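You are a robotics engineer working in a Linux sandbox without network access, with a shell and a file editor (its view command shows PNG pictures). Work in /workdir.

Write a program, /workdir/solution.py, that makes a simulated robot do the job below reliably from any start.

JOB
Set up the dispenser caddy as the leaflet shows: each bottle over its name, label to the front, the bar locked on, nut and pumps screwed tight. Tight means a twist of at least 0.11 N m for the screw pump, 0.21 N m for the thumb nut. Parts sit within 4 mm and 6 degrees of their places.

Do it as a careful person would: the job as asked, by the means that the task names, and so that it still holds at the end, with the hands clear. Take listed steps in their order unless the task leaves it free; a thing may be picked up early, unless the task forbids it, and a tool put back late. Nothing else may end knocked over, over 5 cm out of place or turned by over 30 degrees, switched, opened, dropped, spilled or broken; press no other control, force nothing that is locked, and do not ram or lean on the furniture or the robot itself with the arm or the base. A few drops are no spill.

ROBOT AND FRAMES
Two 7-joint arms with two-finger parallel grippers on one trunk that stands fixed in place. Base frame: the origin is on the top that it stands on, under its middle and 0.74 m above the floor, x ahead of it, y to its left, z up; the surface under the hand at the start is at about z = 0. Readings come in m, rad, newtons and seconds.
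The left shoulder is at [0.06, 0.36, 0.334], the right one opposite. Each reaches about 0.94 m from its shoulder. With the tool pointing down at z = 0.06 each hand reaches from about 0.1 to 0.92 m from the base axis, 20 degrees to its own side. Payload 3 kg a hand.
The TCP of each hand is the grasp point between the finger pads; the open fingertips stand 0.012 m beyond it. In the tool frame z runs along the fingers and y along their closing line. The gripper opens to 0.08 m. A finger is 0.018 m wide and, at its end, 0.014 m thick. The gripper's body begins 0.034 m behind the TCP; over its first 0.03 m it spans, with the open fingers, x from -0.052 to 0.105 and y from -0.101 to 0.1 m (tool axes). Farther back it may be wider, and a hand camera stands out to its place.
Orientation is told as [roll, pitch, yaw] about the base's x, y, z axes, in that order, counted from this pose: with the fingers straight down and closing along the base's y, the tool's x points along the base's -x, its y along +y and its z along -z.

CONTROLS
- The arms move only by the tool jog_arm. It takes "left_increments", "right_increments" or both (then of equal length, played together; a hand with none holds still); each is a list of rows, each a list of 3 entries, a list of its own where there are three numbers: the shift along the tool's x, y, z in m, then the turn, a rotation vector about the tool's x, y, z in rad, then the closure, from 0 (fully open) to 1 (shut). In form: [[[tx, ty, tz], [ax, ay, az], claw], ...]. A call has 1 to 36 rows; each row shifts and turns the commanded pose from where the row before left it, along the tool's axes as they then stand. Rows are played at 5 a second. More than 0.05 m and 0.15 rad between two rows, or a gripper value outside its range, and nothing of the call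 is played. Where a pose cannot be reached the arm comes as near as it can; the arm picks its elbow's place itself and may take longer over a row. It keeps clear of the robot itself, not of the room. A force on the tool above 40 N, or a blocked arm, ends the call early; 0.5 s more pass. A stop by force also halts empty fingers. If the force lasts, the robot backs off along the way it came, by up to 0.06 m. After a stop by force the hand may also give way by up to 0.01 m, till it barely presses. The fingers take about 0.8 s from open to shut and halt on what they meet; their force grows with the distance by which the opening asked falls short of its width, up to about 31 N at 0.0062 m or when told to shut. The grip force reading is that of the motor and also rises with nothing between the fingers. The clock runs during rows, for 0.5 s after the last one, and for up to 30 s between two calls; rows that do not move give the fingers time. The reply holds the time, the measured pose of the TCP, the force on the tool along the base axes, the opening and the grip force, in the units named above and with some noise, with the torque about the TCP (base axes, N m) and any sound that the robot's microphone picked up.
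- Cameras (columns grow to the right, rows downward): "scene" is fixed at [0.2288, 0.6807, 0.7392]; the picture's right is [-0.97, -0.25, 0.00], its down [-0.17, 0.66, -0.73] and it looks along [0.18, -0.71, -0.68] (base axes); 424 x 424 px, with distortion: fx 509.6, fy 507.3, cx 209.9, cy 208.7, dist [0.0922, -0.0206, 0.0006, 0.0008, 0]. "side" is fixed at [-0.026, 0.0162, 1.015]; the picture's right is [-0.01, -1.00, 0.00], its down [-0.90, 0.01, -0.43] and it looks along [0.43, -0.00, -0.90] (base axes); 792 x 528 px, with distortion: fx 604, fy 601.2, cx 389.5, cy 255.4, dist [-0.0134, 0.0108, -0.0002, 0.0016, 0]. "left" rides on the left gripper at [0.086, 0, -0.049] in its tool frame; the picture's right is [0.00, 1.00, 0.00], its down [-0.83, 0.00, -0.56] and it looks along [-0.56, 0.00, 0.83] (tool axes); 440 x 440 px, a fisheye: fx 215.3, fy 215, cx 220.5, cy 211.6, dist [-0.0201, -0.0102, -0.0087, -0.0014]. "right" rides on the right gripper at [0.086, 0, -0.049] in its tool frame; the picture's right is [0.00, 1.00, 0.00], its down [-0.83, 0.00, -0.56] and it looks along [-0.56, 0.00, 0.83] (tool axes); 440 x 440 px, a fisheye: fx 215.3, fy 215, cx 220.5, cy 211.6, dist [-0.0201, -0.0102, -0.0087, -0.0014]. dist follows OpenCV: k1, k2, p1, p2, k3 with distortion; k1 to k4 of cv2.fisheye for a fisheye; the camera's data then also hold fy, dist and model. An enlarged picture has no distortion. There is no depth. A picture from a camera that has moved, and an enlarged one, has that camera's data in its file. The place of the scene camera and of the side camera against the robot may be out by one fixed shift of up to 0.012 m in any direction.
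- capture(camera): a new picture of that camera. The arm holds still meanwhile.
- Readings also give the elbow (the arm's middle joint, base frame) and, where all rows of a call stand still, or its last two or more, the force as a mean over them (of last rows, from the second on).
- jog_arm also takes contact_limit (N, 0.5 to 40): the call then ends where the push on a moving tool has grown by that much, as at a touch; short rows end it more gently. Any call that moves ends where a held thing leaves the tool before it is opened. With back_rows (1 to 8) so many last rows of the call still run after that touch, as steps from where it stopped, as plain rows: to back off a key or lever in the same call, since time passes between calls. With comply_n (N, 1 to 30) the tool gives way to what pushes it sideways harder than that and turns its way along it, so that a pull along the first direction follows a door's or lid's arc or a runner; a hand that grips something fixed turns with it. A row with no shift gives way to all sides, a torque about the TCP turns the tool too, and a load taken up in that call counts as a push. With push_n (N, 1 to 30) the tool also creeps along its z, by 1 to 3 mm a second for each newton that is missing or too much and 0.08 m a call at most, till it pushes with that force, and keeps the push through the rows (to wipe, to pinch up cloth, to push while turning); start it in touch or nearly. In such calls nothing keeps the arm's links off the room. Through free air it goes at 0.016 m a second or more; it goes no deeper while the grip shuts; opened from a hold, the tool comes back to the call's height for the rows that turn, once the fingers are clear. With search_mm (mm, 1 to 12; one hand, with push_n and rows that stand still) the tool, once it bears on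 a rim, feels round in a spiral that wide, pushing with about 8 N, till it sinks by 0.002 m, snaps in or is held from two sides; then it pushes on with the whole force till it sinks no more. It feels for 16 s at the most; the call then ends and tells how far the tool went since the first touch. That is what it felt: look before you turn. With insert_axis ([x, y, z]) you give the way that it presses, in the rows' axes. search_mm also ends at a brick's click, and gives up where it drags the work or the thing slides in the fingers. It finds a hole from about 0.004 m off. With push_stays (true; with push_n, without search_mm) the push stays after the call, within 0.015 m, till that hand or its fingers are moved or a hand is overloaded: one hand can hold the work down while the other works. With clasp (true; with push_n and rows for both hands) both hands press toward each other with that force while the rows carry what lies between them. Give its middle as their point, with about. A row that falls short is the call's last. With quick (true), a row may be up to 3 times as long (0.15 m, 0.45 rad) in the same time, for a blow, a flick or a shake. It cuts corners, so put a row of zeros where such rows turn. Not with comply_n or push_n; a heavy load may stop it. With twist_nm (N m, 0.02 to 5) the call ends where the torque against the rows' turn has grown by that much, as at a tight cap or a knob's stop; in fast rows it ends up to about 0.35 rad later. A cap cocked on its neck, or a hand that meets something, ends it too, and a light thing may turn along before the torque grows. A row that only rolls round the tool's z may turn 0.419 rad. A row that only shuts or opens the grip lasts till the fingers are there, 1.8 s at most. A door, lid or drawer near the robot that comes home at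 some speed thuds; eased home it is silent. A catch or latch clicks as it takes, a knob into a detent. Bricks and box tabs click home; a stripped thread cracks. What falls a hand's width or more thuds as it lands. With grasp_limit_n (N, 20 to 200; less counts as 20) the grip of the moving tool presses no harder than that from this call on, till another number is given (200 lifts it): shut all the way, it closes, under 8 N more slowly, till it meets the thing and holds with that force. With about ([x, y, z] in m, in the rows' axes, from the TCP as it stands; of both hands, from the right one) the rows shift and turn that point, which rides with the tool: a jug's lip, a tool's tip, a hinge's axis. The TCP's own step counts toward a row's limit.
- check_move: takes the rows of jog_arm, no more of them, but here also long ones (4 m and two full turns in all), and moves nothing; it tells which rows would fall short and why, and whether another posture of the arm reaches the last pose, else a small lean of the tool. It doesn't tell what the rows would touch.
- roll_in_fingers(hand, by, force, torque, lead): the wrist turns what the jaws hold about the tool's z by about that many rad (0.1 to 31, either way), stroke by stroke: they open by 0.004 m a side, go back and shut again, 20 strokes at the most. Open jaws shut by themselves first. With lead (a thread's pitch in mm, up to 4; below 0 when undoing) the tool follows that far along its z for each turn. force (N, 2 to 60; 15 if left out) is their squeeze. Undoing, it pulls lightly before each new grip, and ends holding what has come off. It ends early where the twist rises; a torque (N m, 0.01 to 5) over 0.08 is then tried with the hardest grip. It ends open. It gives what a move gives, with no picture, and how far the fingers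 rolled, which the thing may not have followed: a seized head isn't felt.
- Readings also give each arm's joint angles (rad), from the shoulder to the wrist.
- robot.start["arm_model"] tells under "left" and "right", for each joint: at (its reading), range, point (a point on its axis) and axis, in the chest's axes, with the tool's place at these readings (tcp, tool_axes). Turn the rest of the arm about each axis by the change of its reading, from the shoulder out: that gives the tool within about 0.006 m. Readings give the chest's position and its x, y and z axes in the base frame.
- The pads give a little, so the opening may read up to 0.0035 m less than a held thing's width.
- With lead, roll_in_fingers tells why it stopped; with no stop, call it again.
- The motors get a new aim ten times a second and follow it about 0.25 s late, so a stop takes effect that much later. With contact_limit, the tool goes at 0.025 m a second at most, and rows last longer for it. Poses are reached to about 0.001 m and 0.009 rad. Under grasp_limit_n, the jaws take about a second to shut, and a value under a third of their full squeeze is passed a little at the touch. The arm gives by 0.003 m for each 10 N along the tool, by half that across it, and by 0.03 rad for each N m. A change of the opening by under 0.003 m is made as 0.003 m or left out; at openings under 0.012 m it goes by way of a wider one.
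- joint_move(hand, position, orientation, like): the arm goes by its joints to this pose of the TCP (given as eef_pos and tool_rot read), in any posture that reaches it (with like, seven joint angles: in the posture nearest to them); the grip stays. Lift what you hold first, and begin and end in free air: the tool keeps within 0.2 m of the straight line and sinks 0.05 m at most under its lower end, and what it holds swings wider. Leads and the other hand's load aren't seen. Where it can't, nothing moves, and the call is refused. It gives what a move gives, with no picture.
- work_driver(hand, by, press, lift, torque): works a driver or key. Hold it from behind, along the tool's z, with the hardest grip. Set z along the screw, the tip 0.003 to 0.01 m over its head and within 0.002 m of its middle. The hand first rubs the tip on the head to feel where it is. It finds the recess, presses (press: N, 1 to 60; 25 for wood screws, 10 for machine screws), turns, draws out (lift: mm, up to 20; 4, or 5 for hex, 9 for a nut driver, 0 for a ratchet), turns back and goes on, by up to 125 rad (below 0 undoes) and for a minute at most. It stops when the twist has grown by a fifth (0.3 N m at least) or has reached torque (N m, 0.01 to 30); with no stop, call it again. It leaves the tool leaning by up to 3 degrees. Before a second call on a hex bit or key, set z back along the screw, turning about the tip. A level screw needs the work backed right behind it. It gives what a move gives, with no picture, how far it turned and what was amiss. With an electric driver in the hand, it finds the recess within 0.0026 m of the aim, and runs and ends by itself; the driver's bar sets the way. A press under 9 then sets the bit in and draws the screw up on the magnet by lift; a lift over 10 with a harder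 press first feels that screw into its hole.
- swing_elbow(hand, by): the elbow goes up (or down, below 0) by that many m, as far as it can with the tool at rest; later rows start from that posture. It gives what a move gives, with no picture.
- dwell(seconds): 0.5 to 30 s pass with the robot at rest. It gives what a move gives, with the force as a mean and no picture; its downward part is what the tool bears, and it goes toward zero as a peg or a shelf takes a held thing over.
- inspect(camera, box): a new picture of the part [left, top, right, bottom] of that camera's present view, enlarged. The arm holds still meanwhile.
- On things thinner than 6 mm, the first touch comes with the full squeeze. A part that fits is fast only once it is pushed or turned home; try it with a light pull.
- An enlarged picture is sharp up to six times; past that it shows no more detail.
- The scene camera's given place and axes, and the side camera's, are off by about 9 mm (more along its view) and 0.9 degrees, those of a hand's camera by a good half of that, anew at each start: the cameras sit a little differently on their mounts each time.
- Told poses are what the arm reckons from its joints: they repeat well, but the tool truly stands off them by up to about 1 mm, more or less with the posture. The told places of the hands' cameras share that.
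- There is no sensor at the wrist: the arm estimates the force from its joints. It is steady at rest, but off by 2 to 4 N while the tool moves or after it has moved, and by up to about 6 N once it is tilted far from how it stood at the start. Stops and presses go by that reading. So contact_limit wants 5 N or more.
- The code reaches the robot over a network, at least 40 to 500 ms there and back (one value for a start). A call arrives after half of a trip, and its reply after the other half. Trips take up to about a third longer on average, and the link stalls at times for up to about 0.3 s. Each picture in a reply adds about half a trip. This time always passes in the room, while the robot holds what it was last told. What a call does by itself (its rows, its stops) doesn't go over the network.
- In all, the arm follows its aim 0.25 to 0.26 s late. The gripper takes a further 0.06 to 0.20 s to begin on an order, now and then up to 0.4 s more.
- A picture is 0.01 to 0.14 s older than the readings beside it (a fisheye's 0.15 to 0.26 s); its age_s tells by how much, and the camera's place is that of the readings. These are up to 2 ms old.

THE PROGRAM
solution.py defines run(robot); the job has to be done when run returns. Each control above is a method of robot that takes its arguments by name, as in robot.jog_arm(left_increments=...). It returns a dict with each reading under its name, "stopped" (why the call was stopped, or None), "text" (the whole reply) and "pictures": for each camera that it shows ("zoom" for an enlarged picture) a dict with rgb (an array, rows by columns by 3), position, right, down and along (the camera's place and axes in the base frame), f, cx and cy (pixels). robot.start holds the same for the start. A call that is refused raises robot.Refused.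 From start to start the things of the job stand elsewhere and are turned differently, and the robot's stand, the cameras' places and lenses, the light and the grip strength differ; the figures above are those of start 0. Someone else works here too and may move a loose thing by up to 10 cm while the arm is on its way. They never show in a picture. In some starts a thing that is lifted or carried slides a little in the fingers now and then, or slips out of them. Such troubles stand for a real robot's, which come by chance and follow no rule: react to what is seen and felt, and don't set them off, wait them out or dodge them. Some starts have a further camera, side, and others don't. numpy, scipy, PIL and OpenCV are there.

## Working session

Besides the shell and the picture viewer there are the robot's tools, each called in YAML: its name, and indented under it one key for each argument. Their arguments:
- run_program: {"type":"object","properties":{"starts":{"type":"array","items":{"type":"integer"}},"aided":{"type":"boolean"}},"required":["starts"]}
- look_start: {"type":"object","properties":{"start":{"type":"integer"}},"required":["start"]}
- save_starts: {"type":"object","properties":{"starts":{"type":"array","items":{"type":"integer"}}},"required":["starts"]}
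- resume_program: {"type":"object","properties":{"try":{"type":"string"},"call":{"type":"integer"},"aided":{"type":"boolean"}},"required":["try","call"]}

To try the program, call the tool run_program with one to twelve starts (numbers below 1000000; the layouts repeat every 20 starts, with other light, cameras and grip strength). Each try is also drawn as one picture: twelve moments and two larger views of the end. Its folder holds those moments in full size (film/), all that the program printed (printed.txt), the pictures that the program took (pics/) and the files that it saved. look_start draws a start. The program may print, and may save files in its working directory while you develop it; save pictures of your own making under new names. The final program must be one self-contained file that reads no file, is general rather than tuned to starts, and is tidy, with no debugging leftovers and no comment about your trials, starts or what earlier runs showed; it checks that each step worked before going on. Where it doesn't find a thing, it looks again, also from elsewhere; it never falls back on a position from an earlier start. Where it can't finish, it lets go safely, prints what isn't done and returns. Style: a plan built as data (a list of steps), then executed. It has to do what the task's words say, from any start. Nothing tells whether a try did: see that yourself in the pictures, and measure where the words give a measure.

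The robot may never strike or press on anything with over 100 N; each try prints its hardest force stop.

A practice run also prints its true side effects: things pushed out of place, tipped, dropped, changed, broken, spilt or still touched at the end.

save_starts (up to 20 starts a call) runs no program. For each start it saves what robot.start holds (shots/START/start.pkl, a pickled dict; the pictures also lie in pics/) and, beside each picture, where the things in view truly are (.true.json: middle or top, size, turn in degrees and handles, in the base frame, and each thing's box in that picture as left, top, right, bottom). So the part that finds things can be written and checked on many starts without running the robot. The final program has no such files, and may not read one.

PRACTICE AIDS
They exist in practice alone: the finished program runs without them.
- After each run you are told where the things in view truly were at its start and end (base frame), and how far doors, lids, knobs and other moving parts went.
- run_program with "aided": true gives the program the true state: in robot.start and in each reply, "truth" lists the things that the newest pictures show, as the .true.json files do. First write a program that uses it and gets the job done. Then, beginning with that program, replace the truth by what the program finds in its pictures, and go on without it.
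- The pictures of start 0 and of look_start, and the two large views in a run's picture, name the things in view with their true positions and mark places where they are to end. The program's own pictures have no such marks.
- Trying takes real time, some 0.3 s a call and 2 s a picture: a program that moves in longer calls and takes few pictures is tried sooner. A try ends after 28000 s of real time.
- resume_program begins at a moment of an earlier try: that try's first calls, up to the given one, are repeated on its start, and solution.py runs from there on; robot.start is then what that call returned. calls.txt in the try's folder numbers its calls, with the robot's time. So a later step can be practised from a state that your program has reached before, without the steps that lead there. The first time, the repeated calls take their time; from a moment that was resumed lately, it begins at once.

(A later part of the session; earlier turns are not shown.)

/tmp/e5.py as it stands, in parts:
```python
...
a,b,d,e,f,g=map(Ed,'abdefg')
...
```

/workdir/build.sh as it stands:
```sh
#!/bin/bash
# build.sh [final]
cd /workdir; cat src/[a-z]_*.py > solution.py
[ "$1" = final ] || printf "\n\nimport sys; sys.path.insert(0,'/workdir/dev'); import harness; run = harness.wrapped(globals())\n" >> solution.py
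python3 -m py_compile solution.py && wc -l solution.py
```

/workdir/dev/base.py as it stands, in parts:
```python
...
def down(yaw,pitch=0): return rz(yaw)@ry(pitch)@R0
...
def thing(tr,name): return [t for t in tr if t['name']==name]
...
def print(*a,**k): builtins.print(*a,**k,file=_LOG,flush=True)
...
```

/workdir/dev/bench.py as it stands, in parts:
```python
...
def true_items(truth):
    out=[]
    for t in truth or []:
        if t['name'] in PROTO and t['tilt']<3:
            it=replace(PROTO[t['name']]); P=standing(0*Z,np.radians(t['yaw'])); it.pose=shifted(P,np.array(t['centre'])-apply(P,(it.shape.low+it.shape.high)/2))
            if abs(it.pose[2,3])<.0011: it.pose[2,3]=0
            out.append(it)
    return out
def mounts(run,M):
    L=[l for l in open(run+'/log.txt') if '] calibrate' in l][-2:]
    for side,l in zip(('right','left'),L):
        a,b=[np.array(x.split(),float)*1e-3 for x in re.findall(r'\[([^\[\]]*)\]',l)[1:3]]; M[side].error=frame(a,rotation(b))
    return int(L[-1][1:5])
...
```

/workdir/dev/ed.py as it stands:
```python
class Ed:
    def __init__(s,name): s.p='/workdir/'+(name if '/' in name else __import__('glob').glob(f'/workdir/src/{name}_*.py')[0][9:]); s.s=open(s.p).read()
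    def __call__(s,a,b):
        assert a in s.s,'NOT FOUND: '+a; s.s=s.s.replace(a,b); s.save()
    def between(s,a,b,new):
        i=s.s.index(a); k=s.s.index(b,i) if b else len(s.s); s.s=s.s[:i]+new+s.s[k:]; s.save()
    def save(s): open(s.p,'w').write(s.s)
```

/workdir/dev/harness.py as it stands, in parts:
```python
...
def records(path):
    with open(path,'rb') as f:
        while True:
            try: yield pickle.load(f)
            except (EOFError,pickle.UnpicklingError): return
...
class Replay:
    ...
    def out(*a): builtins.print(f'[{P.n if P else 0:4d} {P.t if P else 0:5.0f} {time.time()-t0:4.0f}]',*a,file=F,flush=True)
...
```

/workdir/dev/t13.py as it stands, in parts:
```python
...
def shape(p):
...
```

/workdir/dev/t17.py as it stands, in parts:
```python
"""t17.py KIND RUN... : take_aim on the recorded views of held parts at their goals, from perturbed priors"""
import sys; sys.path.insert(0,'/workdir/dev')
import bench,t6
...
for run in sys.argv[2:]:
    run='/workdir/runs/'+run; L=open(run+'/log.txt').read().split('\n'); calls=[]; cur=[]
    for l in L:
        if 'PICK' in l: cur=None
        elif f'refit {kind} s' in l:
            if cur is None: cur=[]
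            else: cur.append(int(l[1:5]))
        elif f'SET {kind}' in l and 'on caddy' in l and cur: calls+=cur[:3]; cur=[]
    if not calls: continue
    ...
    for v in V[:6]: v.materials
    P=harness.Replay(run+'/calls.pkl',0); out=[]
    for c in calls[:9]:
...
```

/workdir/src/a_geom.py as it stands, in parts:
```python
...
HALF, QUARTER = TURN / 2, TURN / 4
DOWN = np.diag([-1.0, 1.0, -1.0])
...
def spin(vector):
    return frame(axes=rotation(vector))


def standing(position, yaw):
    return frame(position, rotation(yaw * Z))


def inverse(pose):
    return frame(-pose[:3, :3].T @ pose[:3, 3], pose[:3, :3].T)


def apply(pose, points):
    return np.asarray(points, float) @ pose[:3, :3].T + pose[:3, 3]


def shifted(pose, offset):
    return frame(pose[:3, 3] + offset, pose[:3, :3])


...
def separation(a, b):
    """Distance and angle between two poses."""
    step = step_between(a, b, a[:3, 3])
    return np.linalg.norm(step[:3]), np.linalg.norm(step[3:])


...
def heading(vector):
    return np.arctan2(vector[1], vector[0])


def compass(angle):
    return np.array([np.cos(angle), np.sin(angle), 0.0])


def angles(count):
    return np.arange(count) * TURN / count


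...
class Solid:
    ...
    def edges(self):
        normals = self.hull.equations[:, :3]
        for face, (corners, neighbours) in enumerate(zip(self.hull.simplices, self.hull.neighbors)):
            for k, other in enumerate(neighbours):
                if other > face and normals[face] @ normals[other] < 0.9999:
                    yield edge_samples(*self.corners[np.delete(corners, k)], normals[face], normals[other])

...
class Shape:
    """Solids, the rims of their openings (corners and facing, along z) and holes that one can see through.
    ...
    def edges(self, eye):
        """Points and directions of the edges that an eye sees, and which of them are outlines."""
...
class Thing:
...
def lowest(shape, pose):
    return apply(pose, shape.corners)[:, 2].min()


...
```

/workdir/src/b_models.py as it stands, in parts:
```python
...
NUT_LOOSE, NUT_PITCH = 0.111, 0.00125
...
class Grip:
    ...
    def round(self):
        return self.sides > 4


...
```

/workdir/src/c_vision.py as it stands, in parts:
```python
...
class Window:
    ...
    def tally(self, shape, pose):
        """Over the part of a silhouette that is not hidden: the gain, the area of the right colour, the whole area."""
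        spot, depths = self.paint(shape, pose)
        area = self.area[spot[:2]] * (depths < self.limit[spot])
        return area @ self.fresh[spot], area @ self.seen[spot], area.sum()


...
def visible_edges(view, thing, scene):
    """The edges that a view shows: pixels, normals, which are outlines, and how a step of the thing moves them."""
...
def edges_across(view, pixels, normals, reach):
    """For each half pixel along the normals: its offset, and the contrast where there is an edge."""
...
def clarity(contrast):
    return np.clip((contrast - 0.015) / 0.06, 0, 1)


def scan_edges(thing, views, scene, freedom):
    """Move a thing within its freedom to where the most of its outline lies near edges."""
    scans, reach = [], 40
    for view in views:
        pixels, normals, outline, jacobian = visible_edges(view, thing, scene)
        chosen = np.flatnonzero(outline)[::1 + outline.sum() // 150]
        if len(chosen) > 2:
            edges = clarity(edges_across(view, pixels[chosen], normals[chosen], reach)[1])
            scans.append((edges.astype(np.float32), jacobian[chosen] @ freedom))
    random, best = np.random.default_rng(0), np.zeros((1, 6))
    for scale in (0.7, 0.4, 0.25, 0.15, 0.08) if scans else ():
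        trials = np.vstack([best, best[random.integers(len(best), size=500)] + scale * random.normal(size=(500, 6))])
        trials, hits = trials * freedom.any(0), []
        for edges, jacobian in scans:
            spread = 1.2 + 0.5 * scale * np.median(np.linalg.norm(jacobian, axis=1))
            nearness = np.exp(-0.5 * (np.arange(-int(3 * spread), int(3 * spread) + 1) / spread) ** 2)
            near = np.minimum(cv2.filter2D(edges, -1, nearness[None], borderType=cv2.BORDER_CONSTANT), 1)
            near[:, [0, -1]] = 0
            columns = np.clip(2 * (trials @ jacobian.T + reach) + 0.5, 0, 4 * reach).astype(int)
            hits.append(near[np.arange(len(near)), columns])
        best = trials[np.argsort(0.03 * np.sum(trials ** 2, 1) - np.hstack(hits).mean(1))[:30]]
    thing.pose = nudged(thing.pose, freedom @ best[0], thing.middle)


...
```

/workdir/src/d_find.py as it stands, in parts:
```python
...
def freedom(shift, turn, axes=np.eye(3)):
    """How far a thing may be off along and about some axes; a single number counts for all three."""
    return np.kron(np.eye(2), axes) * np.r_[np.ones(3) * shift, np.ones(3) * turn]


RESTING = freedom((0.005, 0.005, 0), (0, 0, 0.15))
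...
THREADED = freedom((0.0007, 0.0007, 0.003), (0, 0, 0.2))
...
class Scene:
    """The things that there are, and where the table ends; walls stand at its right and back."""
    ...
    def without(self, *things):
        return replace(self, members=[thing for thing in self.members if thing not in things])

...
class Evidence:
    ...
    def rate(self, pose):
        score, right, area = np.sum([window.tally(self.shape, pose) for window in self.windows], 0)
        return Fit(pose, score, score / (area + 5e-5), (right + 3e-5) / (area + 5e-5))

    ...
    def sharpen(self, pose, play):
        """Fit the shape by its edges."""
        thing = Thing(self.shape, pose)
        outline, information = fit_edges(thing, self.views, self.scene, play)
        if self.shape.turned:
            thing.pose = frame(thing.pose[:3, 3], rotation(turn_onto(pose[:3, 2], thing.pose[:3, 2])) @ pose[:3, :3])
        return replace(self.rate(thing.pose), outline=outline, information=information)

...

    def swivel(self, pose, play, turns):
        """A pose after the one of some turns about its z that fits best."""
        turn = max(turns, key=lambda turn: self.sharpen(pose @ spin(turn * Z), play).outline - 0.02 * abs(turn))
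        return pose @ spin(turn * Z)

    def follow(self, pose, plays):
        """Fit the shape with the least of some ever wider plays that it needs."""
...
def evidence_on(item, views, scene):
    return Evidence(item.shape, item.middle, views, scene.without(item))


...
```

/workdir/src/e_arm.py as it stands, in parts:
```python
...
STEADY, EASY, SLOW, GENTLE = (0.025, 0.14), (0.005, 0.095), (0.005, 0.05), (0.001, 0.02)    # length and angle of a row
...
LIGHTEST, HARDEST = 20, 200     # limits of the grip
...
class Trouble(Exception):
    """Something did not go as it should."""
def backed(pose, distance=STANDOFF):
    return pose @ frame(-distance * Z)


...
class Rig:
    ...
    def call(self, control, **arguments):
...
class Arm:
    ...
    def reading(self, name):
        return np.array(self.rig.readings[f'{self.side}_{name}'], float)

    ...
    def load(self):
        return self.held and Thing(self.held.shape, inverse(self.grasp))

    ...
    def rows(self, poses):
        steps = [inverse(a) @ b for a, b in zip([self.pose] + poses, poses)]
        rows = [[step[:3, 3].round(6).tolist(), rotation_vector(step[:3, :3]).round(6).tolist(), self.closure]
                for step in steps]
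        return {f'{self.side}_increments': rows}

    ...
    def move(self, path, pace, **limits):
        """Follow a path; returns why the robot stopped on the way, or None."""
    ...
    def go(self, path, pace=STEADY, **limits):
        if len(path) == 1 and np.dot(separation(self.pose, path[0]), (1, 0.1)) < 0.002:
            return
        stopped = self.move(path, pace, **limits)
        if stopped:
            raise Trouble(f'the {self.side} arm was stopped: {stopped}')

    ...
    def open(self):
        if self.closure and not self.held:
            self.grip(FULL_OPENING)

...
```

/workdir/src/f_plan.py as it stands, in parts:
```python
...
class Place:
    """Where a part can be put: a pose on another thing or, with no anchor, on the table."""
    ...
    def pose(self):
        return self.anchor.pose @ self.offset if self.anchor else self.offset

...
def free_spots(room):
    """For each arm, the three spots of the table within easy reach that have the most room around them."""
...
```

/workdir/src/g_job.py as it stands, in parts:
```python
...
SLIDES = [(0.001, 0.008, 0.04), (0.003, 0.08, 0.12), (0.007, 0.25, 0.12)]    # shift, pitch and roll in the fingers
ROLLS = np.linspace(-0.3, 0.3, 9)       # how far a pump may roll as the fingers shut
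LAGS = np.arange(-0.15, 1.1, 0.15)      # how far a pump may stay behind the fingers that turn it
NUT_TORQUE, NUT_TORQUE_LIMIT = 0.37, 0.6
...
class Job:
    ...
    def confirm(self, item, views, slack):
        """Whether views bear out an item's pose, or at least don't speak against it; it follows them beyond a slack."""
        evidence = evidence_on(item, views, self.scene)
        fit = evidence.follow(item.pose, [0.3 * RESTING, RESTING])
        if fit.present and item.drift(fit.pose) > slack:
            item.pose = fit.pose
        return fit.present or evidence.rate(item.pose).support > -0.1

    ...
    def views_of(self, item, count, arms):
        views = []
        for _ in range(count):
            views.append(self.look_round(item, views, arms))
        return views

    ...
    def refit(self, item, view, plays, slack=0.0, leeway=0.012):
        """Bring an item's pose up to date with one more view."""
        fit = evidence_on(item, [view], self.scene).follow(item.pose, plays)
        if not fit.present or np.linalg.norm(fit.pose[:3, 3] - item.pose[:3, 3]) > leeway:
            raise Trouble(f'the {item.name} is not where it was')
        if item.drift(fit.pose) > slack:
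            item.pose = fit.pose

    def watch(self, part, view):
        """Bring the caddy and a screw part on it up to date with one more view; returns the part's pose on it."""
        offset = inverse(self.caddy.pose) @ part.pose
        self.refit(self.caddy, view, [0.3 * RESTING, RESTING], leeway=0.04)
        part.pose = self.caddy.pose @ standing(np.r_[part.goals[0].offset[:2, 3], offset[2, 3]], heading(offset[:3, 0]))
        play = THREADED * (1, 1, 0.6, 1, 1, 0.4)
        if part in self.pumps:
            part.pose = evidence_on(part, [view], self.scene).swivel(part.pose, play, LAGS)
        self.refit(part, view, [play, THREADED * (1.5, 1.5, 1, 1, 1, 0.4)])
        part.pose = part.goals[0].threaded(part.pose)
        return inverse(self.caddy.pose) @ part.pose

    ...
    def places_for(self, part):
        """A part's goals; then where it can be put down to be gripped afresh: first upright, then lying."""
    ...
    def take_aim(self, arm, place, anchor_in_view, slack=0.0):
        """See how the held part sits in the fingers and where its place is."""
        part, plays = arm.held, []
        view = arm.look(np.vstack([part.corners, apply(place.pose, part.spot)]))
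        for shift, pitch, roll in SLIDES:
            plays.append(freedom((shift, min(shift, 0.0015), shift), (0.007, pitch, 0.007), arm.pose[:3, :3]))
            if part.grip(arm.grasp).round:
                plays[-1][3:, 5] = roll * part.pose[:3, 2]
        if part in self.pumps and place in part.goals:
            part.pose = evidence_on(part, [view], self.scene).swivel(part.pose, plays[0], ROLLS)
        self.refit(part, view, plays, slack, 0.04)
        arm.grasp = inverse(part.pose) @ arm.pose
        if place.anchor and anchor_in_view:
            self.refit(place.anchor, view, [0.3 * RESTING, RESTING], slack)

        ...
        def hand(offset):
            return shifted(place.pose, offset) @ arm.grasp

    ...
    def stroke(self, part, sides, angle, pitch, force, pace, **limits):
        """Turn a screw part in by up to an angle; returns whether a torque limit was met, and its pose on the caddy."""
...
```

```bash
cd /workdir/dev && cat /tmp/p.txt | tail -4 | cut -c1-400; cat > t18.py <<'EOF'
"""curves of outline and silhouette score over the roll of held pumps -> /tmp/roll.pkl"""
import sys; sys.path.insert(0,'/workdir/dev')
import bench,t6
from bench import *
kind='pump'; out=[]
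for run in sys.argv[2:]:
    run='/workdir/runs/'+run; L=open(run+'/log.txt').read().split('\n'); calls=[]; cur=[]
    for l in L:
        if 'PICK' in l: cur=None
        elif f'refit {kind} s' in l:
            if cur is None: cur=[]
            else: cur.append(int(l[1:5]))
        elif f'SET {kind}' in l and 'on caddy' in l and cur: calls+=cur[:2]; cur=[]
    if not calls: continue
    V,M=views_of(run,0,max(calls)+2); mounts(run,M)
    for v in V[:6]: v.materials
    P=harness.Replay(run+'/calls.pkl',0)
    for c in calls:
        v=max((v for v in V if v.i<=c),key=lambda v:v.i); job=Job(P); job.scene.left,job.scene.right,job.scene.back=.7,-.6,.73; pumps=list(job.pumps)
        for it in true_items([dict(t,tilt=0) for t in v.truth if t['tilt']<3]):
            tgt=pumps.pop(0) if it.name=='pump' else next(i for i in job.items if i.name==it.name or (it.name=='stand' and i is job.stand)); tgt.pose=it.pose
        near=[i for i in job.items if i.pose is not None and i.name==kind and np.linalg.norm(apply(i.pose,i.spot)-v.hand[:3,3])<.02]
        if not near: continue
        part=near[0]; ev=evidence_on(part,[v],job.scene); play=freedom(0.001,(0.007,0.008,0.007),v.hand[:3,:3]); pose=ev.sharpen(part.pose,play).pose
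        sp=Shape(part.shape.solids[3:5],spacing=0.003); rows=[]
        for r in np.linspace(-.45,.45,19):
            p=pose@spin(r*Z); f=ev.rate(p); hits=[]
            rest=replace(job.scene,members=job.scene.without(part).members+[Thing(Shape(part.shape.solids[:3]),p)])
            px,nm,ol,_=visible_edges(v.detail,Thing(sp,p),rest); n=int(ol.sum()); h=0
            if n>2:
                off,con=edges_across(v.detail,px[ol],nm[ol],3); h=(clarity(con)*np.exp(-.5*(off/1.5)**2)).max(1).sum()
            rows.append((r,f.score*1e4,n,h))
        az=np.degrees(heading((inverse(part.pose)@v.hand)[:3,0])+QUARTER); out.append((run[-11:],c,(az+180)%360-180,np.array(rows)))
pickle.dump(out,open(sys.argv[1],'wb'))
EOF
export OMP_NUM_THREADS=1; pkill -f t17.py; (timeout 500 python3 t18.py /tmp/r1.pkl 036_start{20,25,26,31} &) ; timeout 500 python3 t18.py /tmp/r2.pkl 036_start{32,34,36} 031_start8; sleep 20; python3 - <<'EOF'
import pickle,numpy as np
np.set_printoptions(linewidth=200,precision=1,suppress=True)
for run,c,az,R in pickle.load(open('/tmp/r1.pkl','rb'))+pickle.load(open('/tmp/r2.pkl','rb')):
    d=np.degrees(R[:,0]); e=R[:,3]-.35*R[:,2]
    print(run[-2:],c,'az%4.0f'%az,'sil best%4.0f gain%5.2f'%(d[R[:,1].argmax()],R[:,1].max()-R[9,1]),'drop %.2f %.2f'%(R[9,1]-R[5,1],R[9,1]-R[13,1]),'| edge best%4.0f'%d[e.argmax()],'n',R[9,2],e[1::2].round().astype(int))
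EOF
```

```text
036_start20 740:-1/0.3,-1/0.4,-0/0.3,-1/3.1 744:-0/0.7,-0/0.7,-0/0.7,-0/1.0 983:0/0.8,-0/0.8,0/0.8,-16/0.9 987:1/0.7,4/0.7,1/0.7,1/0.7 1276:-0/0.5,-0/0.5,0/0.5,13/0.6 1280:0/0.7,0/0.7,0/0.7,1/1.0
036_start25 774:-0/1.0,-0/1.0,-0/1.0,-2/2.9 778:-0/0.6,-0/0.6,-0/0.6,9/0.9 934:0/0.7,-0/0.7,-9/0.8,-17/0.6 938:-0/0.5,-0/0.5,0/0.4,-6/0.5 1186:-1/0.8,-1/0.8,-0/0.8,13/0.8 1190:0/0.4,-0/0.4,0/0.4,-10/0.9
036_start26 1011:-13/0.5,0/0.6,-8/0.5,-9/1.6 1015:-13/1.0,1/1.0,-13/1.0,0/1.4 1172:0/0.5,21/0.6,0/0.6,-18/0.9 1176:-9/0.7,17/0.7,-8/0.7,0/1.2 1421:-1/0.7,-1/0.7,-1/0.7,-1/1.1 1425:-0/1.2,-0/1.3,0/1.2,9/2.0
036_start31 862:-0/0.4,-1/0.5,-0/0.4,-0/0.6 866:-0/0.4,-0/0.4,-0/0.4,0/0.5 1024:-0/0.9,-0/1.0,-0/0.9,-1/1.0 1028:-1/0.6,-1/0.6,-0/0.7,-19/0.8 1192:-4/0.9,-4/0.9,-4/0.9,9/0.7 1196:-5/0.9,0/0.9,-4/0.9,1/0.9
20 740 az  -1 sil best   9 gain 0.22 drop 1.23 0.06 | edge best   0 n 30.0 [-2 -5  0 -2  8 -4 -5 -1 -5]
20 744 az  -0 sil best   0 gain 0.00 drop 1.93 0.38 | edge best   0 n 30.0 [-5 -5 -1 -3  8 -3 -7 -2 -6]
20 983 az 149 sil best -17 gain 1.12 drop -1.04 0.74 | edge best   0 n 24.0 [-1 -1 -1 -2  6 -2 -5 -7 -8]
20 987 az 149 sil best -23 gain 0.83 drop -0.55 1.10 | edge best   0 n 24.0 [-1  0 -2 -1  4  1 -3 -5 -2]
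20 1276 az-180 sil best -11 gain 0.13 drop -0.13 0.00 | edge best -17 n 8.0 [ 0  4  1  0  4  1  1  0 -4]
20 1280 az-180 sil best   9 gain 0.16 drop 0.13 0.00 | edge best  23 n 12.0 [1 1 1 3 4 4 0 3 5]
25 774 az  30 sil best  26 gain 0.89 drop 2.27 0.10 | edge best   0 n 29.0 [-6 -3 -3  3 11  4 -1 -1 -6]
25 778 az  30 sil best  26 gain 0.91 drop 2.26 0.30 | edge best   0 n 29.0 [-5 -3 -2  3 12  1 -2 -2 -4]
25 934 az 180 sil best -17 gain 1.20 drop -0.31 -0.64 | edge best   0 n 8.0 [-5  0  1  0  2  0  1  1 -4]
25 938 az 180 sil best -17 gain 0.29 drop 0.16 -0.00 | edge best   0 n 8.0 [-5  0  1  0  4  0  0  0 -5]
25 1186 az-146 sil best  14 gain 0.45 drop 1.78 0.06 | edge best   0 n 25.0 [-9 -9 -5 -5  9 -4 -4 -1 -1]
25 1190 az-146 sil best  17 gain 0.62 drop 1.31 -0.11 | edge best   0 n 25.0 [-5 -5 -3 -1 10 -6 -3 -2 -3]
26 1011 az 151 sil best -23 gain 0.62 drop -0.28 1.51 | edge best   0 n 19.0 [0 0 0 2 8 5 3 1 1]
26 1015 az 151 sil best -17 gain 0.83 drop -0.52 1.53 | edge best   0 n 19.0 [0 0 0 4 7 3 0 0 0]
26 1172 az-180 sil best  -3 gain 0.24 drop 0.31 0.31 | edge best -20 n 0.0 [4 2 0 0 0 0 0 0 5]
26 1176 az 180 sil best   9 gain 0.76 drop -0.44 -0.61 | edge best  23 n 0.0 [2 3 0 0 0 0 0 0 6]
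26 1421 az  -1 sil best  11 gain 0.15 drop 0.33 -0.15 | edge best   0 n 30.0 [-4 -5 -1 -3  7 -5 -1 -3 -2]
26 1425 az  -1 sil best  -3 gain 0.45 drop -0.01 -0.29 | edge best   0 n 30.0 [-3 -4 -1 -3 11 -2 -2 -4 -1]
31 862 az  30 sil best  23 gain 2.00 drop 5.57 0.59 | edge best   0 n 29.0 [-4 -4 -3 -4  4 -6 -6 -4 -6]
31 866 az  31 sil best  23 gain 0.71 drop 6.42 1.60 | edge best   0 n 29.0 [-5 -4 -5 -7 11 -7 -7 -6 -6]
31 1024 az  32 sil best  26 gain 1.56 drop 5.18 0.90 | edge best   0 n 29.0 [-6  0 -7 -5  6 -6 -8 -6 -5]
31 1028 az  33 sil best   9 gain 1.22 drop 5.06 -0.65 | edge best   0 n 29.0 [-4 -1 -6 -5  8 -6 -8 -5 -5]
31 1192 az 111 sil best -17 gain 0.72 drop -0.62 0.12 | edge best   0 n 14.0 [ 3 -1 -1  5  7  4  0  0  1]
31 1196 az 112 sil best -14 gain 0.45 drop -0.23 0.51 | edge best   0 n 14.0 [ 4  1  1  5  7  1 -2 -1 -1]
32 757 az -30 sil best -26 gain 0.83 drop -0.32 2.53 | edge best   0 n 30.0 [-7 -2 -8 -5 11 -3 -6 -5 -6]
32 761 az -30 sil best -20 gain 0.58 drop -0.09 2.62 | edge best   0 n 30.0 [-7 -1 -9 -4 10 -3 -6 -5 -6]
32 914 az  30 sil best   6 gain 1.58 drop 2.87 -1.24 | edge best   0 n 30.0 [-5 -4 -5 -6 11 -6 -3 -5 -5]
32 918 az  30 sil best   9 gain 0.83 drop 3.29 -0.61 | edge best   0 n 30.0 [-6 -5 -5 -5 10 -7 -3 -4 -5]
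32 1076 az -29 sil best -17 gain 0.87 drop -0.23 2.64 | edge best   0 n 30.0 [-6 -2 -7 -5 12 -2 -6 -4 -4]
32 1080 az -29 sil best -14 gain 0.88 drop -0.66 2.92 | edge best   0 n 30.0 [-5 -2 -8 -4  9 -2 -7 -5 -4]
34 784 az 151 sil best -20 gain 0.73 drop -0.22 0.47 | edge best   3 n 20.0 [ 0  0  0  2  5  4 -1  0  3]
34 788 az 150 sil best -20 gain 0.57 drop -0.48 0.73 | edge best   3 n 20.0 [0 0 2 2 6 6 4 0 1]
34 948 az 141 sil best -23 gain 1.61 drop -0.55 0.45 | edge best   0 n 27.0 [ 0 -1 -1  2  7  7  0 -3 -2]
34 952 az 141 sil best -26 gain 1.51 drop -0.80 1.01 | edge best   0 n 27.0 [ 1  0  3  2  8  5  0 -1  0]
36 908 az -32 sil best -26 gain 1.38 drop 1.23 3.55 | edge best   0 n 29.0 [-6 -5 -4 -6  5 -6 -5 -2 -4]
36 912 az -32 sil best -17 gain 0.83 drop -0.50 3.99 | edge best   0 n 29.0 [-6 -5 -6 -6  5 -5 -5 -2 -4]
36 1067 az -12 sil best -23 gain 0.56 drop -0.08 4.92 | edge best   0 n 28.0 [-8 -4 -3 -3  6 -6 -5 -2 -6]
36 1071 az -13 sil best -17 gain 0.67 drop -0.19 5.14 | edge best   0 n 29.0 [-4 -5 -7 -2  6 -6 -5 -3 -5]
36 1342 az-148 sil best   3 gain 0.98 drop 1.36 -0.44 | edge best   0 n 25.0 [-6 -6 -5 -5  6 -3 -3 -3 -5]
36 1346 az-148 sil best   3 gain 1.13 drop 0.36 -0.25 | edge best   0 n 25.0 [-3  0 -4 -2  9 -3 -6 -3 -6]
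t8 840 az -30 sil best -26 gain 1.20 drop 0.95 2.53 | edge best   0 n 29.0 [-2 -3 -5  3 12  1 -2 -1 -3]
t8 844 az -29 sil best -26 gain 0.57 drop 1.59 2.68 | edge best   0 n 29.0 [-1 -3 -3 -1 12  3 -1 -4 -3]
t8 996 az  -1 sil best   0 gain 0.00 drop 0.89 2.92 | edge best   0 n 29.0 [-3 -2 -6 -4  7 -6 -2 -1 -2]
t8 1000 az  -1 sil best  -9 gain 0.09 drop 0.23 2.50 | edge best   0 n 28.0 [-4 -2 -4 -3  7 -6  1 -1  1]
t8 1199 az-180 sil best   3 gain 1.04 drop -0.79 -0.30 | edge best  17 n 8.0 [-2  2  1  2  1  1  1  2 -3]
t8 1203 az-179 sil best  -6 gain 0.90 drop -0.60 -0.10 | edge best -20 n 8.0 [-2  0 -1  0  0  0  0  0 -2]
```

```bash
cd /workdir && cat > /tmp/e2.py <<'EOF'
from ed import Ed
d=Ed('d')
d("""
    def swivel(self, pose, play, turns):
        \"\"\"A pose after the one of some turns about its z that fits best.\"\"\"
        turn = max(turns, key=lambda turn: self.sharpen(pose @ spin(turn * Z), play).outline - 0.02 * abs(turn))
        return pose @ spin(turn * Z)
""","")
c=Ed('c')
c("""def scan_edges(""","""def swivelled(thing, view, scene, turns):
    \"\"\"A thing's pose after the one of some turns about its z that puts the most of its outline on edges.\"\"\"
    def votes(turn):
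        pixels, normals, outline, _ = visible_edges(view, Thing(thing.shape, thing.pose @ spin(turn * Z)), scene)
        offsets, contrast = edges_across(view, pixels[outline], normals[outline], 3)
        return np.sum((clarity(contrast) * np.exp(-0.5 * (offsets / 1.5) ** 2)).max(1) - 0.35) - 18 * abs(turn)

    return thing.pose @ spin(max(turns, key=votes) * Z)


def scan_edges(""")
g=Ed('g')
g("""        play = THREADED * (1, 1, 0.6, 1, 1, 0.4)
        if part in self.pumps:
            part.pose = evidence_on(part, [view], self.scene).swivel(part.pose, play, LAGS)
""","""        evidence, play = evidence_on(part, [view], self.scene), THREADED * (1, 1, 0.6, 1, 1, 0.4)
        if part in self.pumps:
            lag = max(LAGS, key=lambda lag: evidence.sharpen(part.pose @ spin(lag * Z), play).outline - 0.02 * abs(lag))
            part.pose = part.pose @ spin(lag * Z)
""")
g("""        if part in self.pumps and place in part.goals:
            part.pose = evidence_on(part, [view], self.scene).swivel(part.pose, plays[0], ROLLS)
        self.refit(part, view, plays, slack, 0.04)
""","""        self.refit(part, view, plays, slack, 0.04)
        if part in self.pumps and place in part.goals:
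            part.pose = swivelled(part, view.detail, self.scene.without(part), ROLLS)
""")
g("np.linspace(-0.3, 0.3, 9)       #","np.linspace(-0.3, 0.3, 17)      #")
EOF
cd dev && PYTHONPATH=. python3 /tmp/e2.py && cd .. && ./build.sh && cd dev && export OMP_NUM_THREADS=1; (timeout 560 python3 t17.py pump 036_start{20,25,26,31} > /tmp/p.txt 2>&1 &) ; timeout 560 python3 t17.py pump 036_start{32,34,36} 031_start8; sleep 15; cat /tmp/p.txt
```

```text
2188 solution.py
036_start32 757:-0/0.3,-0/0.2,1/0.3,-1/0.5 761:0/0.3,0/0.3,-2/0.8,-1/0.4 914:0/0.6,-0/0.6,0/0.6,1/0.7 918:-1/0.6,-2/0.6,-0/1.2,-0/1.0 1076:0/0.4,2/0.4,1/0.4,-0/0.7 1080:0/0.2,1/1.3,1/0.2,-1/0.6
036_start34 784:1/1.1,2/1.1,0/1.0,-9/0.7 788:2/0.7,13/1.5,-9/1.5,5/0.7 948:1/0.4,2/0.4,2/0.4,1/0.5 952:1/0.2,2/0.3,2/0.2,1/0.3
036_start36 908:0/0.7,1/2.2,1/0.6,0/1.6 912:0/0.6,0/0.6,1/0.6,-0/1.3 1067:0/0.8,0/0.8,-2/0.7,-2/0.8 1071:-1/0.7,0/0.7,-0/0.6,-3/0.7 1342:0/0.8,1/0.8,0/0.9,0/0.9 1346:-1/0.6,-0/0.4,0/0.5,-1/1.3
/031_start8 840:-0/1.1,-0/1.1,-1/1.2,1/1.2 844:0/0.5,-0/0.6,-2/0.7,-0/0.3 996:-1/0.9,-0/0.9,-1/0.9,-0/1.0 1000:0/0.7,-0/0.6,-0/0.4,-0/0.7 1199:0/0.7,4/0.8,-11/0.8,-10/1.2 1203:-1/0.5,12/0.6,-13/0.6,-1/0.5
036_start20 740:-1/0.3,-0/0.3,0/0.4,-1/3.1 744:-0/0.7,0/0.8,-0/0.8,-0/1.0 983:0/0.8,2/0.9,1/0.8,0/0.8 987:1/0.7,4/0.8,1/0.7,1/0.7 1276:-0/0.5,13/0.5,-18/0.5,0/0.6 1280:0/0.7,13/0.7,-13/0.7,1/1.0
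036_start25 774:-0/1.0,-0/1.0,0/1.0,-0/1.2 778:-0/0.6,3/1.1,-2/1.6,-1/1.0 934:0/0.7,15/0.6,-12/0.8,-1/0.0 938:-0/0.5,12/0.6,-12/0.5,1/0.5 1186:-1/0.8,-0/0.7,1/0.7,-1/0.7 1190:0/0.4,0/0.3,-3/0.4,1/0.9
036_start26 1011:0/0.7,2/0.5,2/0.6,-0/0.4 1015:1/1.0,2/1.0,0/1.0,0/1.4 1172:0/0.5,23/0.6,-19/0.5,-0/0.8 1176:-0/0.8,21/0.8,-19/0.8,0/1.2 1421:-1/0.7,-0/0.7,-2/0.7,-1/1.1 1425:-0/1.2,-0/1.2,1/1.3,-0/1.4
036_start31 862:-0/0.4,-1/0.4,-2/0.3,-0/0.6 866:-0/0.4,1/0.4,1/0.4,0/0.5 1024:-0/0.9,-1/1.2,-1/0.8,-0/1.2 1028:-1/0.6,-2/0.5,-2/0.7,0/0.6 1192:1/0.9,2/0.9,-4/0.8,1/1.0 1196:0/0.9,-0/0.9,-7/3.0,0/1.2
```

```bash
cd /workdir && cat > /tmp/e3.py <<'EOF'
from ed import Ed
e=Ed('e')
e("""        self.move([backed(self.pose)], SLOW, contact_limit=12)

    def abandon""","""        clear = backed(self.pose)
        if self.move([clear], SLOW, contact_limit=12):
            self.pull_free()
            self.go([clear], SLOW, contact_limit=12)

    def pull_free(self):
        \"\"\"Get a finger out of the ribs of a part by a light, steady pull.\"\"\"
        for lift in (0.014, 0.006, 0.005, 0.005, 0.005):
            self.go([backed(self.pose, lift)], SLOW)
            self.rig.call('dwell', seconds=15)
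            if self.reading('contact_force')[2] > -7:
                return
        raise Trouble(f'a finger of the {self.side} hand is caught')

    def abandon""")
f=Ed('f')
f("""def rated_places(""","""def places_as_held(part, grasp, room):
    \"\"\"Places on the table that keep the hand upright, however the part lies in it.\"\"\"
    for spot, yaw in itertools.product(free_spots(room), angles(8)):
        pose = standing(spot, yaw) @ DOWN @ inverse(grasp)
        yield Place(shifted(pose, max(-lowest(part.shape, pose), 0.018) * Z), slack=0.02)


def rated_places(""")
g=Ed('g')
g("""            places = (place for level in itertools.chain([planned], self.places_for(part))
                      for place in sorted(""","""            levels = itertools.chain([planned], self.places_for(part), [places_as_held(part, arm.grasp, room)])
            places = (place for level in levels
                      for place in sorted(""")
g("""            angle, pace = (min(ahead, HALF), EASY) if ahead > 0.3 and not resisted else (np.clip(-ahead, 0.35, 0.7), GENTLE)
            met, offset = self.stroke(nut, sides, angle, NUT_PITCH, HARDEST, pace, twist_nm=NUT_TORQUE)
""","""            if ahead > 0.3 and not resisted:
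                met, offset = self.stroke(nut, sides, min(ahead, HALF), NUT_PITCH, LIGHTEST, EASY, twist_nm=NUT_TORQUE)
            else:
                angle = np.clip(-ahead, 0.35, 0.7)
                met, offset = self.stroke(nut, sides, angle, NUT_PITCH, HARDEST, GENTLE, twist_nm=NUT_TORQUE)
""")
g("self.stroke(nut, sides, NUT_SNUG, NUT_PITCH, HARDEST, EASY)","self.stroke(nut, sides, 0.45, NUT_PITCH, HARDEST, EASY, twist_nm=NUT_TORQUE_LIMIT)")
EOF
cd dev && PYTHONPATH=. python3 /tmp/e3.py && cd .. && ./build.sh && cd dev && export OMP_NUM_THREADS=1; python3 t14.py 036_start35 h:381:nut 2>&1 | cut -c1-170 | head -4;  python3 t14.py 030_start19 h:418:nut 2>&1 | cut -c1-170 | head -4; cat t16.py; awk '{n=substr($0,2,4)+0} n>=0 && n<=260' ../runs/036_start26/log.txt | grep "calibrate\|##\|locate caddy\|table" | cut -c1-200
```

```text
2211 solution.py
--- h 381
[   0     0    0]  refit nut s0.7 m0.97 o0.44 d [ 3.2 -3.1 -2.9] [ 9.4  5.5 -3.5] [380.9 -65.3 123.6] y134 t10.9 err[ 1.9 -5.  -3.1] dy-3 T2
[   0     0    1]  refit caddy s0.7 m0.79 o0.70 d [0.2 0.5 0. ] [ 0.   0.  -0.4] [375.5  49.2   0. ] y-89 t0.0 err[-0.5 -0.8  1. ] dy0 T0
--- h 418
[   0     0    0]  refit nut s0.7 m0.79 o0.65 d [ 0.1 -0.5  0.5] [ 0. -0. -0.] [383.2 467.4  25. ] y-88 t0.0 err[ 0.2 -0.6  0.5] dy1 T0
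[   0     0    1]  refit caddy s-0.5 m0.20 o0.76 d [-0.1 -0.1  0. ] [ 0.   0.  -0.9] [348.6 -19.9   0. ] y-111 t0.0 err[-1.4 -0.9  1. ] dy-0 T0
TROUBLE the caddy is not where it was
"""t16.py RUN STATE item[:lost] call,call ... : find an item anew on recorded views, from a recorded state"""
import sys; sys.path.insert(0,'/workdir/dev')
import bench,t6
from bench import *
run='/workdir/runs/'+sys.argv[1]; groups=[list(map(int,a.split(','))) for a in sys.argv[4:]]; name,*lost=sys.argv[3].split(':')
V,M=views_of(run,min(map(min,groups))-6,max(map(max,groups))+2); S=pickle.load(open(f'{run}/state_{sys.argv[2]}.pkl','rb'))
for s,(e,t) in zip(('left','right'),S['cams']): M[s].error,M[s].table=e,t
g=vars(t6); P=harness.instrument(g,harness.Replay(run+'/calls.pkl',0),False,None)
if os.environ.get('DBG'): g['hook'](g,'best_of',lambda r,item,poses,*a:[print('      cand',len(poses),f's{f.support:.2f} m{f.match:.2f} o{f.outline:.2f} sc{f.score*1e4:.1f}',g['err'](item,f.pose)) for f in r])
for grp in groups:
    j=g['Job'](P); j.rest.pose=S['rest']; j.scene.left,j.scene.right,j.scene.back=S['table']
    for i,p in zip(j.all,S['poses']): i.pose=p
    for i,o in S['fitted']: j.fit_in(j.all[i],o)
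    views=[max((v for v in V if v.i<=c),key=lambda v:v.i) for c in grp]
    for v in views:
        if v.truth: P.note('x',{},dict(truth=v.truth,pictures={'a':1}))
    it=j.all[int(name)] if name.isdigit() else j.bottles.get(name) or getattr(j,name)
    if lost: it.pose=None
    j.take_stock(views,[it],.001,it); print('  ->',g['err'](it))
    if os.environ.get('PIC'): cv2.imwrite('v/a.png',grid([cv2.resize(draw(w,[t for t in j.items if t.pose is not None and t is not j.leaflet],sc=1),(440,440),interpolation=cv2.INTER_AREA) for v in views for w in (v,v.detail or v)],4))
[  18    27   20] table 0.67 -0.642 0.78
[  18    27   46]  locate caddy v4 s0.5 m0.72 o0.83 sc204 [375.4   3.1  -0. ] y-70 t0.0 err[-1.6  4.1 -0. ] dy-0 T0
[  53    90  155] calibrate 19.18 [-3.6  5.2  5.7] [14.2  2.3 -6.9] [350.2  19.8  -0. ] y-71 t0.0 err[ 22.2 -49.2  -0. ] dy0 T0
[  53    90  155] ## trouble: the views of the right camera do not agree
[  70   120  176] table 0.67 -0.642 0.706
[ 105   159  221] calibrate 2.67 [-1.5  1.2 -2.6] [ 6.1 -5.2 -1.8] [343.2  19.8  -0. ] y-71 t0.0 err[ 15.2 -49.2  -0. ] dy-0 T0
[ 105   159  221] ## trouble: the views of the right camera do not agree
[ 122   189  238] table 0.67 -0.65 0.706
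[ 157   228  298] calibrate 1.02 [-2.5  1.5 -2.8] [  5.  -10.1  -0.4] [328.1  68.5  -0. ] y-72 t0.0 err[ 0.1 -0.5 -0. ] dy-1 T0
[ 195   286  353] calibrate 1.09 [ 0.1 -0.5  4.6] [ 4.7 -7.8 -0.7] [327.9  70.3  -0. ] y-71 t0.0 err[-0.1  1.3 -0. ] dy-0 T0
[ 195   286  353] table 0.658 -0.654 0.706
[ 195   286  398] ## done: find the things on the table
[ 246   385  471] SET shampoo bottle True z 0.4 on ('table', array([ 0.51, -0.32,  0.  ]), np.float64(1.0))
```

```bash
cd /workdir/dev
cat > moved.py <<'EOF'
import sys,glob,numpy as np
from harness import records
for p in sorted(glob.glob('../runs/0[23]*/calls.pkl')):
    last={}; out=[]; held=-99
    for i,(n,k,r) in enumerate(records(p)):
        if max(r.get('left_finger_force',0),r.get('right_finger_force',0))>8: held=i; hp=[r[h+'_eef_pos'] for h in('left','right') if r[h+'_finger_force']>8]; last={a:b for a,b in last.items() if np.linalg.norm(np.subtract(b[0],hp[0]))>.11 or a in('dispenser caddy','pump stand','leaflet')}
        if r.get('pictures') and r.get('truth') and i>held:
            for t in r['truth']:
                nm=t['name']
                if nm=='screw pump': continue
                if nm in last:
                    d=np.linalg.norm(np.subtract(t['centre'],last[nm][0])[:2]); a=(t['yaw']-last[nm][1]+180)%360-180
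                    if d>.012: out.append(f"{nm} {last[nm][2]}-{i} t{r.get('t',0):.0f} {d*1e3:.0f}mm {a:.0f}deg")
                last[nm]=t['centre'],t['yaw'],i
    if out: print(p[8:19],out[:5])
EOF
OMP_NUM_THREADS=1 python3 moved.py
```

```text
028_start18 ['dispenser caddy 471-504 t0 16mm -4deg', 'shampoo bottle 471-504 t0 15mm -4deg', 'conditioner bottle 471-504 t0 16mm -4deg', 'locking bar 471-504 t0 16mm -4deg']
028_start9/ ['thumb nut 432-435 t0 289mm 1deg', 'thumb nut 435-440 t0 435mm 12deg']
030_start17 ['shampoo bottle 268-273 t0 257mm 109deg', 'dispenser caddy 808-939 t0 85mm -48deg', 'shampoo bottle 808-939 t0 162mm -47deg', 'conditioner bottle 808-939 t0 106mm -46deg', 'leaflet 808-942 t0 56mm -6deg']
030_start19 ['dispenser caddy 491-635 t0 33mm -16deg', 'shampoo bottle 491-635 t0 61mm -16deg', 'conditioner bottle 491-635 t0 42mm -16deg', 'leaflet 491-635 t0 15mm -1deg', 'dispenser caddy 671-712 t0 41mm -23deg']
031_start0/ ['pump stand 1314-1328 t0 21mm -9deg']
031_start19 ['thumb nut 393-396 t0 260mm -1deg', 'thumb nut 396-400 t0 89mm 10deg']
035_start10 ['locking bar 0-15 t0 89mm 0deg']
036_start20 ['pump stand 1132-1198 t0 21mm -8deg']
036_start25 ['dispenser caddy 531-540 t0 190mm 165deg', 'shampoo bottle 531-540 t0 379mm 165deg', 'conditioner bottle 531-540 t0 241mm 165deg', 'body wash bottle 531-540 t0 102mm 165deg', 'locking bar 531-540 t0 183mm 165deg']
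036_start26 ['dispenser caddy 18-24 t0 85mm -1deg']
036_start35 ['thumb nut 531-534 t0 290mm 0deg', 'thumb nut 534-539 t0 437mm -1deg', 'thumb nut 659-662 t0 289mm -1deg', 'thumb nut 662-667 t0 438mm -1deg', 'thumb nut 792-795 t0 289mm 0deg']
```

```bash
cd /workdir/dev && cat > t19.py <<'EOF'
"""t19.py RUN... : confirm() with the prior moved by 1-10 cm, on the overview and on the close views of the caddy"""
import sys; sys.path.insert(0,'/workdir/dev')
import bench,t6
from bench import *
rng=np.random.default_rng(0); out=[]
for run in sys.argv[2:]:
    run='/workdir/runs/'+run; V,M=views_of(run,0,135); n0=mounts(run,M)
    for v in V[:4]: v.materials
    P=harness.Replay(run+'/calls.pkl',0); later=[v for v in V if v.i>n0][:2]
    for tag,views in (('over',V[:4]),('near',later),('one',V[5:6])):
        job=Job(P); job.scene.left,job.scene.right,job.scene.back=.7,-.6,.73; pumps=list(job.pumps); T={}
        for v in V[:4]+views: T.update({(t['name'],tuple(np.round(t['centre'][:2],1)) if t['name']=='screw pump' else 0):t for t in v.truth or []})
        for it in true_items(list(T.values())):
            tgt=(pumps.pop(0) if pumps else None) if it.name=='pump' else next(i for i in job.items if i.name==it.name or (it.name=='stand' and i is job.stand))
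            if tgt: tgt.pose=it.pose
        for it in job.items:
            if it.pose is None or it is job.leaflet: continue
            true=it.pose; big=it.shape.radius>.08
            for d in (0,.015,.025,.04,.07) if big else (0,.015):
                it.pose=shifted(true,(d or .001)*compass(heading(true[:3,0])+rng.choice([0,0,.3,1.57])+HALF*rng.integers(2)))
                ev=evidence_on(it,views,job.scene); f=ev.follow(it.pose,[0.3*RESTING,RESTING]); r=ev.rate(it.pose); area=sum(w.tally(it.shape,it.pose)[2] for w in ev.windows)
                out.append((tag,it.name,d,separation(true,f.pose)[0],f.support,f.match,f.outline,r.support,area*1e4,f.present,f.good))
            it.pose=true
pickle.dump(out,open(sys.argv[1],'wb'))
EOF
export OMP_NUM_THREADS=1; (timeout 560 python3 t19.py /tmp/r1.pkl 036_start{20,25,31,35} &) ; timeout 560 python3 t19.py /tmp/r2.pkl 036_start{32,34,36} 031_start8; sleep 25; cat > t19b.py <<'EOF'
import pickle,numpy as np
R=pickle.load(open('/tmp/r1.pkl','rb'))+pickle.load(open('/tmp/r2.pkl','rb'))
for tag in('over','near'):
  for name in('caddy','pump stand','bar','bottle','pump','nut'):
    S=[r for r in R if r[0]==tag and r[1].endswith(name) and r[8]>0.3]
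    ok=[r for r in S if r[3]<.005]; bad=[r for r in S if r[3]>=.005]
    q=lambda L,i:np.percentile([r[i] for r in L],[0,15,50,85,100]).round(2) if L else None
    print(tag,name,'ok',len(ok),'notgood',sum(not r[10] for r in ok),'o',q(ok,6),'s',q(ok,4),'A',q(ok,8))
    acc=[r for r in bad if r[9] or r[7]>-.1]
    print('     bad',len(bad),'accepted',len(acc),'present',sum(r[9] for r in acc),'good',sum(r[10] for r in acc),'o',q(acc,6),'s',q(acc,4),'A',q(acc,8))
EOF
python3 t19b.py
```

```text
over caddy ok 27 notgood 0 o [0.79 0.79 0.88 0.88 0.89] s [0.48 0.52 0.6  0.61 0.62] A [358.84 361.59 364.86 368.47 375.49]
     bad 13 accepted 12 present 12 good 2 o [0.39 0.51 0.54 0.57 0.64] s [0.06 0.23 0.3  0.41 0.53] A [305.07 355.24 361.95 368.03 379.63]
over pump stand ok 27 notgood 0 o [0.63 0.77 0.81 0.83 0.85] s [0.82 0.83 0.85 0.89 0.91] A [270.93 283.11 316.93 340.19 356.85]
     bad 13 accepted 12 present 11 good 6 o [0.19 0.42 0.51 0.65 0.68] s [0.11 0.39 0.47 0.77 0.84] A [265.86 279.35 323.51 345.92 362.21]
over bar ok 26 notgood 0 o [0.77 0.79 0.88 0.91 0.91] s [0.88 0.9  0.92 0.95 0.95] A [155.67 159.96 162.43 165.23 167.22]
     bad 14 accepted 10 present 10 good 6 o [0.45 0.5  0.56 0.61 0.64] s [0.33 0.38 0.55 0.63 0.66] A [154.44 157.41 160.46 163.57 167.31]
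over bottle ok 48 notgood 4 o [0.55 0.69 0.75 0.81 0.87] s [0.38 0.49 0.6  0.73 0.78] A [64.71 70.64 85.14 90.15 97.36]
     bad 0 accepted 0 present 0 good 0 o None s None A None
over pump ok 26 notgood 0 o [0.63 0.64 0.72 0.75 0.78] s [0.6  0.62 0.67 0.71 0.76] A [19.01 21.21 23.21 25.18 27.02]
     bad 0 accepted 0 present 0 good 0 o None s None A None
over nut ok 16 notgood 0 o [0.7  0.8  0.82 0.84 0.85] s [0.64 0.65 0.71 0.75 0.77] A [14.26 14.88 16.85 17.68 17.97]
     bad 0 accepted 0 present 0 good 0 o None s None A None
near caddy ok 19 notgood 9 o [0.79 0.8  0.82 0.85 0.88] s [0.09 0.19 0.34 0.48 0.51] A [ 62.32  82.39  96.14 161.71 166.96]
     bad 21 accepted 13 present 13 good 3 o [0.45 0.56 0.6  0.66 0.8 ] s [-0.1   0.02  0.12  0.37  0.38] A [ 39.88  75.46  85.78 112.49 164.4 ]
near pump stand ok 9 notgood 0 o [0.76 0.79 0.83 0.86 0.92] s [0.03 0.68 0.74 0.8  0.85] A [ 0.36 15.32 41.6  47.98 49.53]
     bad 31 accepted 31 present 31 good 29 o [0.4  0.63 0.78 0.84 0.88] s [0.02 0.35 0.69 0.78 0.84] A [ 0.32 12.77 38.69 52.68 74.64]
near bar ok 14 notgood 4 o [0.74 0.75 0.79 0.81 0.83] s [0.35 0.41 0.65 0.75 0.77] A [13.32 14.11 36.4  73.26 77.41]
     bad 26 accepted 24 present 23 good 5 o [0.47 0.58 0.65 0.8  0.83] s [0.1  0.19 0.45 0.57 0.63] A [ 4.16 11.39 26.63 31.56 93.34]
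near bottle ok 47 notgood 0 o [0.64 0.7  0.74 0.79 0.84] s [0.46 0.58 0.76 0.84 0.87] A [ 45.33  61.81  81.6  114.63 127.37]
     bad 1 accepted 1 present 0 good 0 o [0.32 0.32 0.32 0.32 0.32] s [0.16 0.16 0.16 0.16 0.16] A [118.76 118.76 118.76 118.76 118.76]
near pump ok 10 notgood 10 o [0.6  0.61 0.66 0.71 0.73] s [-0.67 -0.59 -0.44 -0.32 -0.3 ] A [2.01 2.27 3.32 4.14 4.36]
     bad 14 accepted 9 present 9 good 0 o [0.55 0.58 0.68 0.73 0.79] s [-0.55 -0.44 -0.35 -0.2  -0.18] A [1.73 2.02 3.89 4.37 4.56]
near nut ok 7 notgood 7 o [0.65 0.7  0.78 0.81 0.83] s [0.12 0.14 0.3  0.35 0.36] A [2.14 2.35 5.35 5.58 5.65]
     bad 9 accepted 9 present 9 good 0 o [0.78 0.81 0.84 0.86 0.87] s [0.29 0.31 0.34 0.39 0.39] A [2.11 2.38 2.56 4.78 5.51]
```

```bash
cd /workdir && grep -h " confirm" runs/03[1-6]_*/log.txt | awk '{$1="";$2="";$3="";print}' | sed 's/^ *//; s/^[0-9]*\] *//' | cut -c1-120 | grep True | awk '{k=$2; if($3=="bottle"||$3=="wash"||$3=="stand")k=$2" "$3; print}' | sed 's/\[.*y-\?[0-9]* t[0-9.]* / /' | sort | uniq -c | sort -k2,3 | awk '$0!~/o0.00/' | head -40; awk '{n=substr($0,2,4)+0} n>=1107 && n<=1175' runs/036_start20/log.txt | grep -v "label\|confirm" | cut -c1-200
```

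```text
      1 confirm nut True s-0.1 m0.76 o0.28  err[-17.4 -29.1 -0.2] dy-108 T0
[1118  1942 1868]  locate pump v2 s0.7 m0.79 o0.63 sc21 [ 402.5 -169.9   24.2] y18 t90.8 err[-1.9 -0.  -1.6] dy-1 T90
[1123  1963 1908] PICK pump left spot[  3.9   8.3 -32.5] z[-0.41 -0.88  0.26] x[-0.11 -0.23 -0.97] out [-17.  10.  43.]
[1132  1979 1915]  refit pump s0.5 m0.64 o0.79 d [ 1.8 -1.5 -0. ] [-0.   0.  -0.2] [ 404.2 -171.4   24.2] y18 t90.8 err[-0.  -1.5 -1.6] dy-1 T90
[1146  2004 1934]  refit pump s0.3 m0.67 o0.80 d [-0.5  1.6  0.3] [ 0.3 -5.  -0. ] [362.7 489.4  45.5] y-180 t89.6 err[ 1.3  4.  -2.5] dy-1 T90
[1146  2004 1934] SET pump False z 25.0 on ('table', array([0.36, 0.49, 0.02]), np.float64(0.0))
[1155  2026 1966]  refit pump s0.6 m0.82 o0.78 d [ 0.5 -0.1 -0.3] [0.4 0.1 0.1] [478.7 401.2  50.4] y-0 t90.6 err[-1.1 -3.2 -2.4] dy-0 T90
[1158  2036 1973] SET pump True z -2.9 on ('table', array([0.48, 0.4 , 0.03]), np.float64(0.0))
[1174  2060 2002]  locate pump v2 s0.7 m0.76 o0.66 sc25 [485.6 403.5  14.5] y-9 t90.0 err[ 0.3 -0.4  0.1] dy0 T90
```

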